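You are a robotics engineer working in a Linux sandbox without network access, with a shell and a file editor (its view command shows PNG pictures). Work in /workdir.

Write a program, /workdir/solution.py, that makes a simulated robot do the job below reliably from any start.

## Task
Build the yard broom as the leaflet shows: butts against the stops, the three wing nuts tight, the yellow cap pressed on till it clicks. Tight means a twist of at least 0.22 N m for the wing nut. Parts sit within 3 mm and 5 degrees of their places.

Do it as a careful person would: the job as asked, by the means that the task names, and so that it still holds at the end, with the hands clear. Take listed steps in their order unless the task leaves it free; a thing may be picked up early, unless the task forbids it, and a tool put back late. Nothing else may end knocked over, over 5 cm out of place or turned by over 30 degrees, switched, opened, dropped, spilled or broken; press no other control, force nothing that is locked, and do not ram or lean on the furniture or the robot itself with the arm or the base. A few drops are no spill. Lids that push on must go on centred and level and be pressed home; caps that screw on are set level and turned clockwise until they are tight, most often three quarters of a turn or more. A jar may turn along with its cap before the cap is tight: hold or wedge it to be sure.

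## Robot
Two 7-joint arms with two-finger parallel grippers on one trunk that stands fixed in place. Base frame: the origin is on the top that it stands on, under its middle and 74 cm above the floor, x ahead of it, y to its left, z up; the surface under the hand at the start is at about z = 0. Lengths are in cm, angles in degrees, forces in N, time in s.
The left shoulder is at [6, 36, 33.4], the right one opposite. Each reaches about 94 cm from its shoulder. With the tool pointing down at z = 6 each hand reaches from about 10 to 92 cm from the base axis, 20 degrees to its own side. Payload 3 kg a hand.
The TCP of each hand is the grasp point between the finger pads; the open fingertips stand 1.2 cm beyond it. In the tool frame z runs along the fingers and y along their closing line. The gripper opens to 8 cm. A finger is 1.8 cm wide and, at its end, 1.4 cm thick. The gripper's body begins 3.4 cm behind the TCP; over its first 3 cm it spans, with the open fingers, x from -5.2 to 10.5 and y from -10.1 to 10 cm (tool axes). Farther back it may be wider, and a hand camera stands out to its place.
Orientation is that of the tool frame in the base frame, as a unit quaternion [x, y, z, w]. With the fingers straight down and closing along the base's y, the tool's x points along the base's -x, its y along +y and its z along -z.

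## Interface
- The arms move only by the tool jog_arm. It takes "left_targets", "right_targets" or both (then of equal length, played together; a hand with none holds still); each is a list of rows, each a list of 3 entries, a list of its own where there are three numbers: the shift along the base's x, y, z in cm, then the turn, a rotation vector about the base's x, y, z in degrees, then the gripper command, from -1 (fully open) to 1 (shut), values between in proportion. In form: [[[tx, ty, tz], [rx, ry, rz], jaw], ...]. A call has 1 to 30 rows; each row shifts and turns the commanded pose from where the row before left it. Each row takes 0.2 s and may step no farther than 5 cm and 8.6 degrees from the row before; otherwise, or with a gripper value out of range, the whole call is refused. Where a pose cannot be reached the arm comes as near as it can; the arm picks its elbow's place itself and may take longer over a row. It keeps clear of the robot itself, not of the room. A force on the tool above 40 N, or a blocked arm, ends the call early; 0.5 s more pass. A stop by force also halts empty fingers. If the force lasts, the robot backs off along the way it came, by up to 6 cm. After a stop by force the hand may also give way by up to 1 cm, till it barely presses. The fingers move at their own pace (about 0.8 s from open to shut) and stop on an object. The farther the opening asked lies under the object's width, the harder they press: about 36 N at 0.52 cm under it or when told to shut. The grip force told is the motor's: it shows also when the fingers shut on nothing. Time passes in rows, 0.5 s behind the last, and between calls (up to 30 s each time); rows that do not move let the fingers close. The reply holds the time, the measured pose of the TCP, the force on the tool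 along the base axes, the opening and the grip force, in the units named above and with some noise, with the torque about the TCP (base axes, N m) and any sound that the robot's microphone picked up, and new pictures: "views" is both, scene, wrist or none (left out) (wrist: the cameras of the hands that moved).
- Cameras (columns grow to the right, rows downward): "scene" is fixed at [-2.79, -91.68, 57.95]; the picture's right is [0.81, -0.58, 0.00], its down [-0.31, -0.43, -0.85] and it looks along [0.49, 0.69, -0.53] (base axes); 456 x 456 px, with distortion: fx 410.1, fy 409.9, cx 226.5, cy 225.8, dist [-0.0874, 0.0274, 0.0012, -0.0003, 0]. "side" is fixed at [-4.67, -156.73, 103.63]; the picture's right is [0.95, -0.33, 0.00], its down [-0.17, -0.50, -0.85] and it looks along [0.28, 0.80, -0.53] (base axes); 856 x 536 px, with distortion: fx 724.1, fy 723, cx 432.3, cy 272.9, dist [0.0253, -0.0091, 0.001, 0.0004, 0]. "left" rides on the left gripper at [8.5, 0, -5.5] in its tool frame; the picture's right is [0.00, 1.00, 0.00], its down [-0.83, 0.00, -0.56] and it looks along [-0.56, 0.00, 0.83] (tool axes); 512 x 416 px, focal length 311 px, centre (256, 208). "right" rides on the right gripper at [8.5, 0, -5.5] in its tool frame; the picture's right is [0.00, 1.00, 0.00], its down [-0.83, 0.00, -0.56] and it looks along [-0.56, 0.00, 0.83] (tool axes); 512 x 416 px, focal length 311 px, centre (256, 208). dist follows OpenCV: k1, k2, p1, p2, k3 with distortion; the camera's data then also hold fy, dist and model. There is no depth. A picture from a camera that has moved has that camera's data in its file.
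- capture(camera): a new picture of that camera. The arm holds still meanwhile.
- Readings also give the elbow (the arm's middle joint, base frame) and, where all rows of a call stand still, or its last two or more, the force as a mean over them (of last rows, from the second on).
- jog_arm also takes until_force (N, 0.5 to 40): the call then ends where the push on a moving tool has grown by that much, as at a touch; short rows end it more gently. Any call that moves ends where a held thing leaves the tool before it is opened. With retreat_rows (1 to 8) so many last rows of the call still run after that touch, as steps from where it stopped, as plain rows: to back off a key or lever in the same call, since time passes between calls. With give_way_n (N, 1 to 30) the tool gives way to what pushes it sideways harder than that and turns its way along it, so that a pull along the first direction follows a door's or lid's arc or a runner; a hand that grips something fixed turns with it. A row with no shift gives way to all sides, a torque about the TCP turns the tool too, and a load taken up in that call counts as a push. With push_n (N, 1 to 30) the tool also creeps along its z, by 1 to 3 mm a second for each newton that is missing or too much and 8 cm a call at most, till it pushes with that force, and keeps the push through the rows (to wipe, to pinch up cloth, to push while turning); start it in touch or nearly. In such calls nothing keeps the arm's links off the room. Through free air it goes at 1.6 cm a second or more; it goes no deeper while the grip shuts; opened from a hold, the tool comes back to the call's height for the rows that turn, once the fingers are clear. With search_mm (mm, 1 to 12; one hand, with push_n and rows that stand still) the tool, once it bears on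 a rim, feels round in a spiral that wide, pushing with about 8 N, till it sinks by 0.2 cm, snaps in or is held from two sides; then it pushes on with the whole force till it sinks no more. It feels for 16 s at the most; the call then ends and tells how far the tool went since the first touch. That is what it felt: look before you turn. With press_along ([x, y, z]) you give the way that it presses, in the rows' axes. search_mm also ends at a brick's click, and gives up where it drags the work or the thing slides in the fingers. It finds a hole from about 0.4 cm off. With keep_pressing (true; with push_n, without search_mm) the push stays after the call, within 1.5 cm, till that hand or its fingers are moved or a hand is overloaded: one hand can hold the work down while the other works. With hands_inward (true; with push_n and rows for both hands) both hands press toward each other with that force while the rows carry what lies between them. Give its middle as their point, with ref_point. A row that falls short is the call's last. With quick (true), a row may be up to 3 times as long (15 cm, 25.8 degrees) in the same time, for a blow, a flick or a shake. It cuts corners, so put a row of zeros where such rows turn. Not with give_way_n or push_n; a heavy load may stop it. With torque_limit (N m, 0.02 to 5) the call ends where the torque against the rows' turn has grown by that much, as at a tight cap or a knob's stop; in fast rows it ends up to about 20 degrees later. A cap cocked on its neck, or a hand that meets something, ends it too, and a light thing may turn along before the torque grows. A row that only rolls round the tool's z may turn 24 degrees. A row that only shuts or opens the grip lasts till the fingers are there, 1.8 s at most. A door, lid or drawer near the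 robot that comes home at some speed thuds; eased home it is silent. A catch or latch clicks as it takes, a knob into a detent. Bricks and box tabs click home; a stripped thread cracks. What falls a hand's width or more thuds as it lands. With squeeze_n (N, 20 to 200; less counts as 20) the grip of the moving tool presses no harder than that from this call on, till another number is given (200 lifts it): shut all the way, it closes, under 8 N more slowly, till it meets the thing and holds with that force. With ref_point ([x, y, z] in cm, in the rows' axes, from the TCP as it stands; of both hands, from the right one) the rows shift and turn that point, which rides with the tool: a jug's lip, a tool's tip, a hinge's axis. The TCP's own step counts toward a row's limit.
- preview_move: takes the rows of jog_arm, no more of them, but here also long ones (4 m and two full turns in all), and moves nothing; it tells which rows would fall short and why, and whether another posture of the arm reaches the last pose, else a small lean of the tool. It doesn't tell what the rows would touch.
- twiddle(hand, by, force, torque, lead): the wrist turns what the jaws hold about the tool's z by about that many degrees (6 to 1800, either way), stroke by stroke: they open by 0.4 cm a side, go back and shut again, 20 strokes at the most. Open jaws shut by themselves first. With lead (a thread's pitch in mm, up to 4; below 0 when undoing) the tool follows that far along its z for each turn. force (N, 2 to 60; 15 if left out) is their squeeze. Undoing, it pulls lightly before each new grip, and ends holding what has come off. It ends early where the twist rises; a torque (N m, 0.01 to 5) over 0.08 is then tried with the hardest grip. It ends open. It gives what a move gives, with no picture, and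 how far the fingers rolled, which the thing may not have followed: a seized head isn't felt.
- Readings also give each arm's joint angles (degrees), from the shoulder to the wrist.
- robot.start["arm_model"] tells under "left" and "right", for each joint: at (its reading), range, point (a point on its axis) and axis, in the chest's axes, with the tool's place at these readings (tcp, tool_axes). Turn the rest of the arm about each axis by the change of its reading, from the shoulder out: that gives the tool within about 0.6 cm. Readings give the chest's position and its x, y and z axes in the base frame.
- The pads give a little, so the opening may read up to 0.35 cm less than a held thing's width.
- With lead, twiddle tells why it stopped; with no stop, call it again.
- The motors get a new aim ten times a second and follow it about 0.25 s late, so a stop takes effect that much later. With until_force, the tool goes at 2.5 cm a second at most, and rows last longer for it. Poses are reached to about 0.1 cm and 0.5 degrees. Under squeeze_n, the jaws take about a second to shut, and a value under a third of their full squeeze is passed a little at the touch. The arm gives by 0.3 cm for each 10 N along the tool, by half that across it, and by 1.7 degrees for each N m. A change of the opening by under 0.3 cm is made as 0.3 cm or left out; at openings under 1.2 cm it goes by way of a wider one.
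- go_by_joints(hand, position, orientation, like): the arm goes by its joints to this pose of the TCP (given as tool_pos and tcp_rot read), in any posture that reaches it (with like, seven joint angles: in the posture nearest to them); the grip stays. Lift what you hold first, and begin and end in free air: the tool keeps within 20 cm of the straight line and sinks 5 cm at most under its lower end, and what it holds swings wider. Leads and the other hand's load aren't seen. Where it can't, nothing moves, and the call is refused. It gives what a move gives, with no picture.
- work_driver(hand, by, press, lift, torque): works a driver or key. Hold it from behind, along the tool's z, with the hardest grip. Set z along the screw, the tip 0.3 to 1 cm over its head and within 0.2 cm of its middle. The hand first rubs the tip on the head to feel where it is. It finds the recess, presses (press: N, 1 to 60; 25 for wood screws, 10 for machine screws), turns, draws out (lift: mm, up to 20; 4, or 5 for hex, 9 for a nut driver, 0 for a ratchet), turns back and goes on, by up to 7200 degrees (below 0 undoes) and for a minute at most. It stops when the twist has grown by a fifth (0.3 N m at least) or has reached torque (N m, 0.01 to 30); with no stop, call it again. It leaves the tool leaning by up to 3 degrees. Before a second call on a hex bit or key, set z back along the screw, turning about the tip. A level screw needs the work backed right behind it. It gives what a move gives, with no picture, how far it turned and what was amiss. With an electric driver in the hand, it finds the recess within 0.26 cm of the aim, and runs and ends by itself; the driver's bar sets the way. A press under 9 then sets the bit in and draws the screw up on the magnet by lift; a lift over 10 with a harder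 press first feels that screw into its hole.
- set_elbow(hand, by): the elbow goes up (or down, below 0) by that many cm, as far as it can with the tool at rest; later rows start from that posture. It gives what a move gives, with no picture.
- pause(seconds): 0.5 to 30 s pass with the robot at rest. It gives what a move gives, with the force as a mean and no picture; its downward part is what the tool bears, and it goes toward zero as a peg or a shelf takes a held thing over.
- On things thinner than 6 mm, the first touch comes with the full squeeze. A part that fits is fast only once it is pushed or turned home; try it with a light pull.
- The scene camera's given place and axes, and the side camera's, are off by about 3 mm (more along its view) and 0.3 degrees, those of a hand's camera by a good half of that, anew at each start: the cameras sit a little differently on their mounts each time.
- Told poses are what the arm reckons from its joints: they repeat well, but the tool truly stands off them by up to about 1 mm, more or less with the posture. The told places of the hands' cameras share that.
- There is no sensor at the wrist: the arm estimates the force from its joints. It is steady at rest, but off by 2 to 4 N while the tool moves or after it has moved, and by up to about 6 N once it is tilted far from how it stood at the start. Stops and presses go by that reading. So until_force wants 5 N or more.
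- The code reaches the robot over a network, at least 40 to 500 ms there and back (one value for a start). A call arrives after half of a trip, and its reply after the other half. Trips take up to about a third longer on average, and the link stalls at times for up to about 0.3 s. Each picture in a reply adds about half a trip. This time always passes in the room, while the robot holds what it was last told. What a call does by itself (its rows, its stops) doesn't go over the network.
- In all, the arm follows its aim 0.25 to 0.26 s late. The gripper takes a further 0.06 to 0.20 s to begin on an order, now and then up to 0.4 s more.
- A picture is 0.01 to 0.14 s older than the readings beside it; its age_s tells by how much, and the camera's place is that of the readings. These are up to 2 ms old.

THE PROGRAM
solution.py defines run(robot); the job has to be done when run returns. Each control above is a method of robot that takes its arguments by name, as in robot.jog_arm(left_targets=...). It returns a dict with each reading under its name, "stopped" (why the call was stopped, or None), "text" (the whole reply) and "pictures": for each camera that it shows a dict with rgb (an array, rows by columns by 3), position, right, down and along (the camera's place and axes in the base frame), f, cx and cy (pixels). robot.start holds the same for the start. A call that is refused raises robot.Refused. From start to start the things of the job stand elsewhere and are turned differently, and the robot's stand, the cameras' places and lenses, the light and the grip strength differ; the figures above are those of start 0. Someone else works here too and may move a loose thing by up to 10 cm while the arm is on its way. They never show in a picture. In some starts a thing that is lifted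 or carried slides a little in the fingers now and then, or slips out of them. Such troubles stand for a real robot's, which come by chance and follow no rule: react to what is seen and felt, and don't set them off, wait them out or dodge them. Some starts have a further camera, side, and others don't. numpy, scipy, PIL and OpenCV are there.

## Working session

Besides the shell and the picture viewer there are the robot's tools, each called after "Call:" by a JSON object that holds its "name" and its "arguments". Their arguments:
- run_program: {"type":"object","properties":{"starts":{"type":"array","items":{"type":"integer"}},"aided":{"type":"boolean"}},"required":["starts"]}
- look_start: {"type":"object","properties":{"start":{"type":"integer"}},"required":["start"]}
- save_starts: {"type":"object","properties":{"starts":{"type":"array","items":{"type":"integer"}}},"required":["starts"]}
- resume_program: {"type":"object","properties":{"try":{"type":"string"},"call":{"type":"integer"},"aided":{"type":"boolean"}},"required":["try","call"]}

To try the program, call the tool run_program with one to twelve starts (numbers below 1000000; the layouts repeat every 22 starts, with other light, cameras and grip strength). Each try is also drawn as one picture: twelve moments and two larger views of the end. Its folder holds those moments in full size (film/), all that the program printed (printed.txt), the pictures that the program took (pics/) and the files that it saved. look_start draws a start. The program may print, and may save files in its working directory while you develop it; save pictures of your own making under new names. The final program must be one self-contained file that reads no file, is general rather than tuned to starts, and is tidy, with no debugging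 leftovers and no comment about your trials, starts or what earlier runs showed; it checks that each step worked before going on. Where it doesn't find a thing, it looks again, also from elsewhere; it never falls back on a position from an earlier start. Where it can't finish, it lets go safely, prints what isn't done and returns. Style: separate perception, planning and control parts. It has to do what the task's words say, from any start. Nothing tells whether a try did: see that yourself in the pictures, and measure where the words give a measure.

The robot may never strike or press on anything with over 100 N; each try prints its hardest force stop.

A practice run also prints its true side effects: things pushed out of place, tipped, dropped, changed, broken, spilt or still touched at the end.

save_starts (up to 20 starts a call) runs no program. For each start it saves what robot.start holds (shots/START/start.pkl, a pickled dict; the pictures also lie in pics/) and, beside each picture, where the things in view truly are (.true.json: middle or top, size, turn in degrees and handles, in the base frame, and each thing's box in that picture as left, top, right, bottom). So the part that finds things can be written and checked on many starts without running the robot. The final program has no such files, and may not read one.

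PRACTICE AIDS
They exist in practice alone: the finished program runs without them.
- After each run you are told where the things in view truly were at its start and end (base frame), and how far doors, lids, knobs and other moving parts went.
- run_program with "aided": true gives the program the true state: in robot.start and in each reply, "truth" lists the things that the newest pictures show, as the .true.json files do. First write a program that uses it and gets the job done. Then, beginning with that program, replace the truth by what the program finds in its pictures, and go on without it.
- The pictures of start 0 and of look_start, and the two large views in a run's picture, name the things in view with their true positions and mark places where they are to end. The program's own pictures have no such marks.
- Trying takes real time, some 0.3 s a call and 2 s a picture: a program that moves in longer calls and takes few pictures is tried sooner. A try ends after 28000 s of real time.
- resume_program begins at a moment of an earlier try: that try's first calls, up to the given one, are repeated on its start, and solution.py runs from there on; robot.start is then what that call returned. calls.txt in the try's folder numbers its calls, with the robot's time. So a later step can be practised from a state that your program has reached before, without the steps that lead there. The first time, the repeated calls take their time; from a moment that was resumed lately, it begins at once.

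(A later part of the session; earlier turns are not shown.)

Call:
{"name": "run_program", "arguments": {"starts": [3,4]}}

```text
start 3: the program ran to its end; ended at 72 s after 686 calls; force stops 0; side effects: none; picture: runs/034_start3/film.png
truly, at the start (base frame, cm): grooved broom shell middle [26.3, 39.4, 2.4], turned -166.0 degrees; broom bundle middle [16.8, -5.7, 1.2], turned -91.0 degrees; broom bundle middle [25.8, -10.7, 1.2], turned -92.0 degrees; broom bundle middle [31.6, -11.0, 1.2], turned -90.0 degrees; broom bundle middle [36.4, -11.0, 1.2], turned -90.0 degrees; broom bundle middle [41.2, -11.0, 1.2], turned -90.0 degrees; broom bundle middle [46.0, -11.0, 1.2], turned -90.0 degrees; broom bundle middle [50.8, -11.0, 1.2], turned -90.0 degrees; broom bundle middle [56.6, -11.6, 1.2], turned -94.0 degrees; broom handle middle [27.1, 18.2, 1.2], turned 180.0 degrees; handle grip middle [63.1, -1.9, 5.5], turned -137.0 degrees; clamp bar middle [52.8, 38.0, 2.2], turned 8.0 degrees; broom head cover middle [55.3, 66.3, 1.1], turned 121.0 degrees; washer middle [45.7, 48.6, 1.8], turned 98.0 degrees; washer middle [46.4, 43.7, 1.8], turned 98.0 degrees; washer middle [47.0, 38.7, 1.8], turned 98.0 degrees
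truly, at the end (base frame, cm): grooved broom shell middle [26.3, 39.4, 2.4], turned -166.0 degrees; broom bundle middle [16.8, -5.7, 1.2], turned -91.0 degrees; broom bundle middle [25.8, -10.7, 1.2], turned -92.0 degrees; broom bundle middle [31.6, -11.0, 1.2], turned -90.0 degrees; broom bundle middle [36.4, -11.0, 1.2], turned -90.0 degrees; broom bundle middle [41.2, -11.0, 1.2], turned -90.0 degrees; broom bundle middle [46.0, -11.0, 1.2], turned -90.0 degrees; broom bundle middle [50.8, -11.0, 1.2], turned -90.0 degrees; broom bundle middle [56.6, -11.6, 1.2], turned -94.0 degrees; broom handle middle [27.1, 18.2, 1.2], turned 180.0 degrees; handle grip middle [63.1, -1.9, 5.5], turned -137.0 degrees; clamp bar middle [52.8, 38.0, 2.2], turned 8.0 degrees; broom head cover middle [55.3, 66.3, 1.1], turned 121.0 degrees; washer middle [45.7, 48.6, 1.8], turned 98.0 degrees; washer middle [46.4, 43.7, 1.8], turned 98.0 degrees; washer middle [47.0, 38.7, 1.8], turned 98.0 degrees

start 4: the program ran to its end; ended at 193 s after 686 calls; force stops 0; side effects: none; picture: runs/034_start4/film.png
truly, at the start (base frame, cm): grooved broom shell middle [33.0, 30.1, 2.4], turned -90.0 degrees; broom bundle middle [14.6, -1.4, 1.2], turned -92.0 degrees; broom bundle middle [26.2, -12.0, 1.2], turned -88.0 degrees; broom bundle middle [31.6, -11.0, 1.2], turned -90.0 degrees; broom bundle middle [36.5, -13.2, 1.2], turned -90.0 degrees; broom bundle middle [41.2, -11.0, 1.2], turned -90.0 degrees; broom bundle middle [46.0, -11.0, 1.2], turned -90.0 degrees; broom bundle middle [50.8, -11.0, 1.2], turned -90.0 degrees; broom bundle middle [58.7, -5.0, 1.2], turned -91.0 degrees; broom handle middle [36.3, 17.9, 1.2], turned 177.0 degrees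; handle grip middle [33.2, 46.7, 5.5], turned 71.0 degrees; clamp bar middle [54.7, 35.4, 2.2], turned -1.0 degrees; broom head cover middle [47.8, 63.7, 1.1], turned -82.0 degrees; washer middle [49.2, 47.0, 1.8], turned 89.0 degrees; washer middle [49.1, 42.0, 1.8], turned 89.0 degrees; washer middle [49.1, 37.0, 1.8], turned 89.0 degrees
truly, at the end (base frame, cm): grooved broom shell middle [33.0, 30.1, 2.4], turned -90.0 degrees; broom bundle middle [14.6, -1.4, 1.2], turned -92.0 degrees; broom bundle middle [26.2, -12.0, 1.2], turned -88.0 degrees; broom bundle middle [31.6, -11.0, 1.2], turned -90.0 degrees; broom bundle middle [36.5, -13.2, 1.2], turned -90.0 degrees; broom bundle middle [41.2, -11.0, 1.2], turned -90.0 degrees; broom bundle middle [46.0, -11.0, 1.2], turned -90.0 degrees; broom bundle middle [50.8, -11.0, 1.2], turned -90.0 degrees; broom bundle middle [58.7, -5.0, 1.2], turned -91.0 degrees; broom handle middle [36.3, 17.9, 1.2], turned 177.0 degrees; handle grip middle [33.2, 46.7, 5.5], turned 71.0 degrees; clamp bar middle [54.7, 35.4, 2.2], turned -1.0 degrees; broom head cover middle [47.8, 63.7, 1.1], turned -82.0 degrees; washer middle [49.2, 47.0, 1.8], turned 89.0 degrees; washer middle [49.1, 42.0, 1.8], turned 89.0 degrees; washer middle [49.1, 37.0, 1.8], turned 89.0 degrees
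```

Call:
{"name": "resume_program", "arguments": {"try": "033_start3", "call": 1110}}

```text
start 3: the program ran to its end; ended at 1658 s after 8 calls; force stops 1, the hardest at 40 N; side effects: none; picture: runs/035_start3/film.png
truly, at the start (base frame, cm): grooved broom shell middle [26.3, 39.4, 2.4], turned -166.0 degrees; broom bundle middle [16.8, -5.7, 1.2], turned -91.0 degrees; broom bundle middle [25.8, -10.7, 1.2], turned -92.0 degrees; broom bundle middle [31.6, -11.0, 1.2], turned -90.0 degrees; broom bundle middle [36.4, -11.0, 1.2], turned -90.0 degrees; broom bundle middle [41.2, -11.0, 1.2], turned -90.0 degrees; broom bundle middle [46.0, -11.0, 1.2], turned -90.0 degrees; broom bundle middle [50.8, -11.0, 1.2], turned -90.0 degrees; broom bundle middle [56.6, -11.6, 1.2], turned -94.0 degrees; broom handle middle [27.1, 18.2, 1.2], turned 180.0 degrees; handle grip middle [63.1, -1.9, 5.5], turned -137.0 degrees; clamp bar middle [52.8, 38.0, 2.2], turned 8.0 degrees; broom head cover middle [55.3, 66.3, 1.1], turned 121.0 degrees; washer middle [45.7, 48.6, 1.8], turned 98.0 degrees; washer middle [46.4, 43.7, 1.8], turned 98.0 degrees; washer middle [47.0, 38.7, 1.8], turned 98.0 degrees
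truly, at the end (base frame, cm): grooved broom shell middle [40.6, 18.0, 2.4], turned 129.0 degrees; broom bundle middle [59.4, 10.5, 1.5], turned -26.0 degrees; broom bundle middle [57.3, 8.6, 1.5], turned -60.0 degrees; broom bundle middle [43.7, -2.0, 1.5], turned -100.0 degrees; broom bundle middle [45.9, -0.4, 1.5], turned -130.0 degrees; broom bundle middle [48.2, 1.3, 1.5], turned -122.0 degrees; broom bundle middle [50.6, 3.0, 1.5], turned -99.0 degrees; broom bundle middle [52.9, 4.8, 1.5], turned -102.0 degrees; broom bundle middle [55.2, 6.6, 1.5], turned -90.0 degrees; broom handle middle [29.1, 31.4, 1.5], turned -49.0 degrees; handle grip middle [21.6, 8.4, 1.5], turned 168.0 degrees; clamp bar middle [43.1, 14.9, 2.6], turned 129.0 degrees; broom head cover middle [40.8, 18.0, 3.9], turned 129.0 degrees; washer middle [38.1, 21.3, 3.5], turned 26.0 degrees; washer middle [51.3, 21.6, 3.4], turned 8.0 degrees; washer middle [34.8, 8.4, 3.4], turned -141.0 degrees
lf.other(hand))
    ~~~~~~~~~^^^^^^^^^^^^^^^^^^
  File "solution.py", line 1753, in park
    self.travel(hand, stance)
    ~~~~~~~~~~~^^^^^^^^^^^^^^
  File "solution.py", line 1748, in travel
    raise NoWay(f"the {hand.side} hand has no clear way")
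<run_path>.NoWay: the right hand has no clear way
```

```bash
cd /workdir; ls; wc -l src/*.py
```

```text
build.py
dev
montage.py
pics
runs
shots
solution.py
src
start0
t1.py
tmp
truths.py
    89 src/p00_head.py
   200 src/p10_shapes.py
   236 src/p20_view.py
   265 src/p30_find.py
   794 src/p40_plan.py
   136 src/p50_control.py
   254 src/p60_handle.py
   339 src/p70_job.py
  2313 total
```

```bash
cd /workdir; cat src/p00*.py src/p10*.py
```

```text
"""Build the yard broom of the leaflet with two arms and their hand cameras.

Lengths are in cm, angles in degrees, forces in N. The file has five parts: the
shapes of the things, perception, planning, control, and the steps of the job.
"""
import contextlib
import copy
import functools
import itertools
from collections import namedtuple

import cv2
import numpy as np
from scipy import ndimage
from scipy.spatial.transform import Rotation

EX, EY, EZ = np.eye(3)


class Trouble(Exception):
    """A step did not work out; the message tells what was seen or felt."""


class NoWay(Trouble):
    """A hand cannot get to where it was sent, and has not set out."""


def unit(v):
    v = np.asarray(v, float)
    return v / np.maximum(np.linalg.norm(v, axis=-1, keepdims=True), 1e-12)


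def wrap(angle, period=360.0):
    return (angle + period / 2) % period - period / 2


def heading(v):
    return float(np.degrees(np.arctan2(v[1], v[0])))


def level(yaw):
    """The level unit vector with this heading."""
    return np.array([np.cos(np.radians(yaw)), np.sin(np.radians(yaw)), 0.0])


def turn(vector):
    """Rotation matrix of a rotation vector in degrees."""
    return cv2.Rodrigues(np.radians(np.asarray(vector, float)))[0]


def turn_vector(matrix):
    return np.degrees(Rotation.from_matrix(matrix).as_rotvec())


class Pose:
    """A rigid motion: rotation matrix R, then shift p."""

    def __init__(self, p=(0, 0, 0), R=None):
        self.p = np.array(p, float)
        self.R = np.eye(3) if R is None else np.array(R, float)

    @staticmethod
    def flat(x, y, z, yaw):
        return Pose((x, y, z), turn(yaw * EZ))

    @property
    def yaw(self):
        return heading(self.R[:, 0])

    def __call__(self, points):
        return np.asarray(points, float) @ self.R.T + self.p

    def __matmul__(self, other):
        return Pose(self(other.p), self.R @ other.R)

    def inv(self):
        return Pose(-self.R.T @ self.p, self.R.T)

    def shifted(self, shift):
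        return Pose(self.p + shift, self.R)

    def varied(self, change):
        """The pose after a shift change[:3] and a turn change[3:], both in its own axes."""
        return self @ Pose(change[:3], turn(change[3:6]))


def tool_pose(p, yaw=0.0, pitch=0.0, roll=0.0):
    """Fingers down, the camera looking along yaw; pitch > 0 points the fingers that way too."""
    return Pose(p, turn(yaw * EZ) @ turn(-pitch * EY) @ turn(roll * EX) @ np.diag([-1.0, 1.0, -1.0]))


# ======================================================================================
# Shapes of the things. Each is a function of the eye's place, in the thing's own axes,
# and lists the edges that show from there. The named cue is stronger on an edge's left.
# ======================================================================================

Edge = namedtuple("Edge", "points tangents cue")

# Shell and cover: origin on the underside, x toward the handle.
OUTLINE = np.array([(-7.4, -12), (0.95, -12), (7.4, -2.33), (7.4, 2.33), (0.95, 12), (-7.4, 12)])
STUDS = np.array([(-3.915, 10.61, 0), (-3.915, -10.61, 0), (4.195, 0, 0)])
SHELL_FLOOR, STUD_TOP, STUD_RADIUS, HOLE_RADIUS = 0.6, 4.8, 0.3, 0.35
FAN_CENTRE, FAN_STEP, STOP_RADIUS, STOP_THICK, STOP_TOP = 52.9, 2.37, 53.28, 0.53, 2.19
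COVER_THICK, KNOB_X, KNOB_WIDTH, KNOB_TOP = 0.6, -3.915, 2.0, 2.2
# Clamp bar: origin on its top face, y along it. The tray's origin is its middle, x toward the bar.
BAR_HALF, BAR_THICK, BAR_ON_TRAY = (1.3, 11.8), 0.3, (2.94, 0.0, 2.3)
TRAY_HALF, TRAY_TOP = (4.8, 13.5), 0.8
WASHERS_ON_TRAY = [(-2.7, y, 1.9) for y in (1.5, 6.5, 11.5)]
WASHER_RADIUS, WASHER_THICK = 1.08, 0.2
# Bundle, handle, grip and cap: x along the axis, from the butt, the thick end or the mouth.
BUNDLE_LENGTH, BUTT_RADIUS, TIP_RADIUS, TIE, TIE_RADIUS = 35.0, 0.9, 1.5, (9.5, 11.3), 1.1
HANDLE_LENGTH, HANDLE_STEP, HANDLE_RADIUS, SPIGOT_RADIUS, HANDLE_HOLE = 33.0, 20.0, 1.2, 1.0, 3.1
GRIP_LENGTH, GRIP_RADIUS = 11.0, 1.47
CAP_BODY, CAP_LENGTH, CAP_RADIUS, CAP_DEPTH = 2.3, 4.3, 1.4, 2.0
# Wing nut: origin on its underside, z along the thread, the wings along x.
BOSS_RADIUS, BOSS_HEIGHT, WING_HALF = 0.7, 0.9, 0.14
WING = np.array([(0.7, 0.3), (1.12, 0.5), (1.7, 1.3), (1.65, 1.7), (1.45, 1.9), (1.2, 1.88), (0.87, 1.74),
                 (0.56, 0.9)])
# The leaflet's board: origin at the middle of its foot, x away from the reader.
LEAFLET_HALF, LEAFLET_LEAN = 21.0, 58.0


def line(a, b, count, cue, margin=0.07):
    a, b = np.array(a, float), np.array(b, float)
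    share = np.linspace(margin, 1 - margin, count)[:, None]
    return Edge(a + share * (b - a), np.tile(unit(b - a), (count, 1)), cue)


def arc(centre, radius, count, cue, start=0.0, end=360.0, e1=EX, e2=EY):
    angle = np.radians(start + (np.arange(count) + 0.5) / count * (end - start))[:, None]
    spoke = np.cos(angle) * e1 + np.sin(angle) * e2
    tangent = np.sign(end - start) * (np.cos(angle) * e2 - np.sin(angle) * e1)
    return Edge(np.asarray(centre) + radius * spoke, tangent, cue)


def polygon(corners, z, spacing, cue):
    """The sides of a level polygon whose corners run anticlockwise."""
    return [line((*a, z), (*b, z), max(3, int(np.linalg.norm(b - a) / spacing)), cue)
            for a, b in zip(corners, np.roll(corners, -1, axis=0))]


def rectangle(half_x, half_y, centre=(0, 0)):
    return np.array([(-1, -1), (1, -1), (1, 1), (-1, 1)]) * (half_x, half_y) + centre


def eye_axes(a, axis, eye):
    """Across the axis: the direction to the eye, the one at right angles, and the distance."""
    toward = eye - a - axis * ((eye - a) @ axis)
    return unit(toward), np.cross(axis, unit(toward)), np.linalg.norm(toward)


def flanks(a, b, radius_a, radius_b, eye, count, cue):
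    """The two outlines of a round rod from a to b."""
    a, b = np.array(a, float), np.array(b, float)
    near, side, distance = eye_axes(a, unit(b - a), eye)
    lean = min(radius_a / max(distance, 1e-6), 0.95)
    right, left = (lean * near + sign * np.sqrt(1 - lean ** 2) * side for sign in (1, -1))
    return [line(a + radius_a * right, b + radius_b * right, count, cue),
            line(b + radius_b * left, a + radius_a * left, count, cue)]


def rod_end(centre, outward, radius, eye, count, cue, spread=60.0):
    """The part of a rod's end that stands against the background."""
    centre = np.array(centre, float)
    near, side, _ = eye_axes(centre, outward, eye)
    if (eye - centre) @ outward > 0:
        return arc(centre, radius, count, cue, -spread, spread, -near, -side)
    return arc(centre, radius, count, cue, spread, -spread, near, side)


def stud_edges(eye, foot):
    edges = []
    for stud in STUDS:
        edges += flanks(stud + foot * EZ, stud + (STUD_TOP - 0.1) * EZ, STUD_RADIUS, STUD_RADIUS,
                        eye, 5, "any")
        edges.append(arc(stud + STUD_TOP * EZ, 0.2, 8, "any"))
    return edges


def stud_shape(eye):
    """The end of one stud, from its top: its grey is warmer than the blue of the cover."""
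    return (flanks(-1.1 * EZ, -0.1 * EZ, STUD_RADIUS, STUD_RADIUS, eye, 5, "warm")
            + [rod_end(-0.1 * EZ, EZ, STUD_RADIUS, eye, 12, "warm", 85)])


def ring_shape(eye):
    """The rim of a washer that lies on the cover."""
    return [arc((0, 0, 0), WASHER_RADIUS, 36, "blue", 360, 0)]


def shell_shape(eye):
    edges = polygon(OUTLINE, SHELL_FLOOR, 0.6, "blue")
    for radius in (STOP_RADIUS, STOP_RADIUS - STOP_THICK):
        edges.append(arc((FAN_CENTRE, 0, STOP_TOP), radius, 24, "any", 171, 189))
    for y in (-1.67, -1.29, 1.29, 1.67):
        edges.append(line((1.25, y, 1.88), (7.17, y, 1.88), 8, "any"))
    return edges + stud_edges(eye, 3.0)


def cover_shape(eye):
    holes = [arc(stud + COVER_THICK * EZ, HOLE_RADIUS, 12, "dark") for stud in STUDS]
    return polygon(OUTLINE, COVER_THICK, 0.6, "blue") + holes


def bar_shape(eye):
    holes = [arc((0, stud[1], 0), HOLE_RADIUS, 16, "any") for stud in STUDS[:2]]
    return polygon(rectangle(*BAR_HALF), 0.0, 0.35, "any") + holes


def tray_shape(eye):
    """The three sides that the bar does not hide, and the bar."""
    sides = polygon(rectangle(*TRAY_HALF), TRAY_TOP, 0.4, "warm")
    return sides[:1] + sides[2:] + polygon(rectangle(*BAR_HALF, BAR_ON_TRAY[:2]), BAR_ON_TRAY[2], 0.8, "any")


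def washer_shape(eye):
    return [arc(-0.05 * EZ, WASHER_RADIUS, 36, "any"), arc((0, 0, 0), 0.33, 16, "any")]


def bundle_shape(eye):
    """From close by, the stripes of the sticks drown all but the tie. Its ends are less exact than the butt."""
    start, end = TIE[0] * EX, TIE[1] * EX
    close = np.hypot(eye[1], eye[2]) < 8.0
    tie = (flanks(start, end, TIE_RADIUS, TIE_RADIUS, eye, 12 if close else 4, "green")
           + [rod_end(centre, outward, 1.0, eye, 12 if close else 3, "green", 45)
              for centre, outward in ((start, -EX), (end, EX))])
    if close:
        return tie
    return (tie + flanks((0, 0, 0), start, BUTT_RADIUS, BUTT_RADIUS, eye, 16, "warm")
            + flanks(end, BUNDLE_LENGTH * EX, BUTT_RADIUS, TIP_RADIUS - 0.05, eye, 30, "warm")
            + [rod_end((0, 0, 0), -EX, BUTT_RADIUS, eye, 20, "warm")])


def handle_shape(eye):
    step, end = HANDLE_STEP * EX, HANDLE_LENGTH * EX
    return (flanks((0, 0, 0), step, HANDLE_RADIUS, HANDLE_RADIUS, eye, 36, "warm")
            + flanks(step, end, SPIGOT_RADIUS, SPIGOT_RADIUS, eye, 24, "warm")
            + [rod_end((0, 0, 0), -EX, HANDLE_RADIUS, eye, 8, "warm"),
               rod_end(end, EX, SPIGOT_RADIUS, eye, 8, "warm"),
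               arc((HANDLE_HOLE, 0, HANDLE_RADIUS - 0.02), HOLE_RADIUS, 20, "dark")])


def grip_shape(eye):
    end = GRIP_LENGTH * EX
    return (flanks((0, 0, 0), end, GRIP_RADIUS, GRIP_RADIUS, eye, 24, "dark")
            + [rod_end((0, 0, 0), -EX, GRIP_RADIUS, eye, 12, "dark", 70),
               rod_end(end, EX, GRIP_RADIUS, eye, 12, "dark", 70)])


def cap_shape(eye):
    end = CAP_BODY * EX
    shoulder = rod_end(end, EX, CAP_RADIUS, eye, 12, "yellow", 85)
    beside_loop = np.r_[0:4, 8:12]
    return (flanks((0, 0, 0), end, CAP_RADIUS, CAP_RADIUS, eye, 10, "yellow")
            + [rod_end((0, 0, 0), -EX, CAP_RADIUS, eye, 16, "yellow", 75),
               Edge(shoulder.points[beside_loop], shoulder.tangents[beside_loop], "yellow")])


def nut_shape(eye):
    top = BOSS_HEIGHT * EZ
    edges = flanks((0, 0, 0), top, BOSS_RADIUS, BOSS_RADIUS, eye, 4, "any")
    edges.append(rod_end((0, 0, 0), -EZ, BOSS_RADIUS, eye, 8, "any"))
    if unit(eye)[2] > 0.4:
        edges += [arc(top, BOSS_RADIUS, 20, "any"), arc(top, 0.36, 12, "any")]
    else:
        edges.append(rod_end(top, EZ, BOSS_RADIUS, eye, 6, "any", 45))
    for side in (1, -1):
        for (xa, za), (xb, zb) in zip(WING, WING[1:]):
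            count = max(1, int(np.hypot(xb - xa, zb - za) / 0.16))
            rim_shows = unit(eye) @ unit((side * (zb - za), 0, xa - xb)) > 0.45
            for y in (WING_HALF, -WING_HALF) if rim_shows else (np.copysign(WING_HALF, eye[1]),):
                edges.append(line((side * xa, y, za), (side * xb, y, zb), count, "any", 0.5 / count))
    return edges


def leaflet_shape(eye):
    foot, up = LEAFLET_HALF * EY, 12.0 * (turn(-LEAFLET_LEAN * EY) @ EX)
    return [line(foot, -foot, 40, "light"), line(-foot, up - foot, 14, "light"),
            line(up + foot, foot, 14, "light")]


def pads_shape(opening):
    """The black finger pads as the hand's own camera sees them, in the tool's axes."""
    sides = [((0.85, 0.1, 0.942), (0.85, 0.8, 0.942), 8), ((0.896, 0.94, 0.8), (0.896, 0.94, -0.45), 14),
             ((0.55, 0.842, -0.56), (-0.65, 0.842, -0.56), 10),
             ((-0.85, 0.75, -0.592), (-0.85, 0.15, -0.592), 8), ((-0.85, 0.006, -0.5), (-0.85, 0.006, -0.05), 6)]
    out, mirror = opening / 2 * EY, np.array([1, -1, 1])
    return ([line(b + out, a + out, count, "dark") for a, b, count in sides]
            + [line((a + out) * mirror, (b + out) * mirror, count, "dark") for a, b, count in sides])
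```

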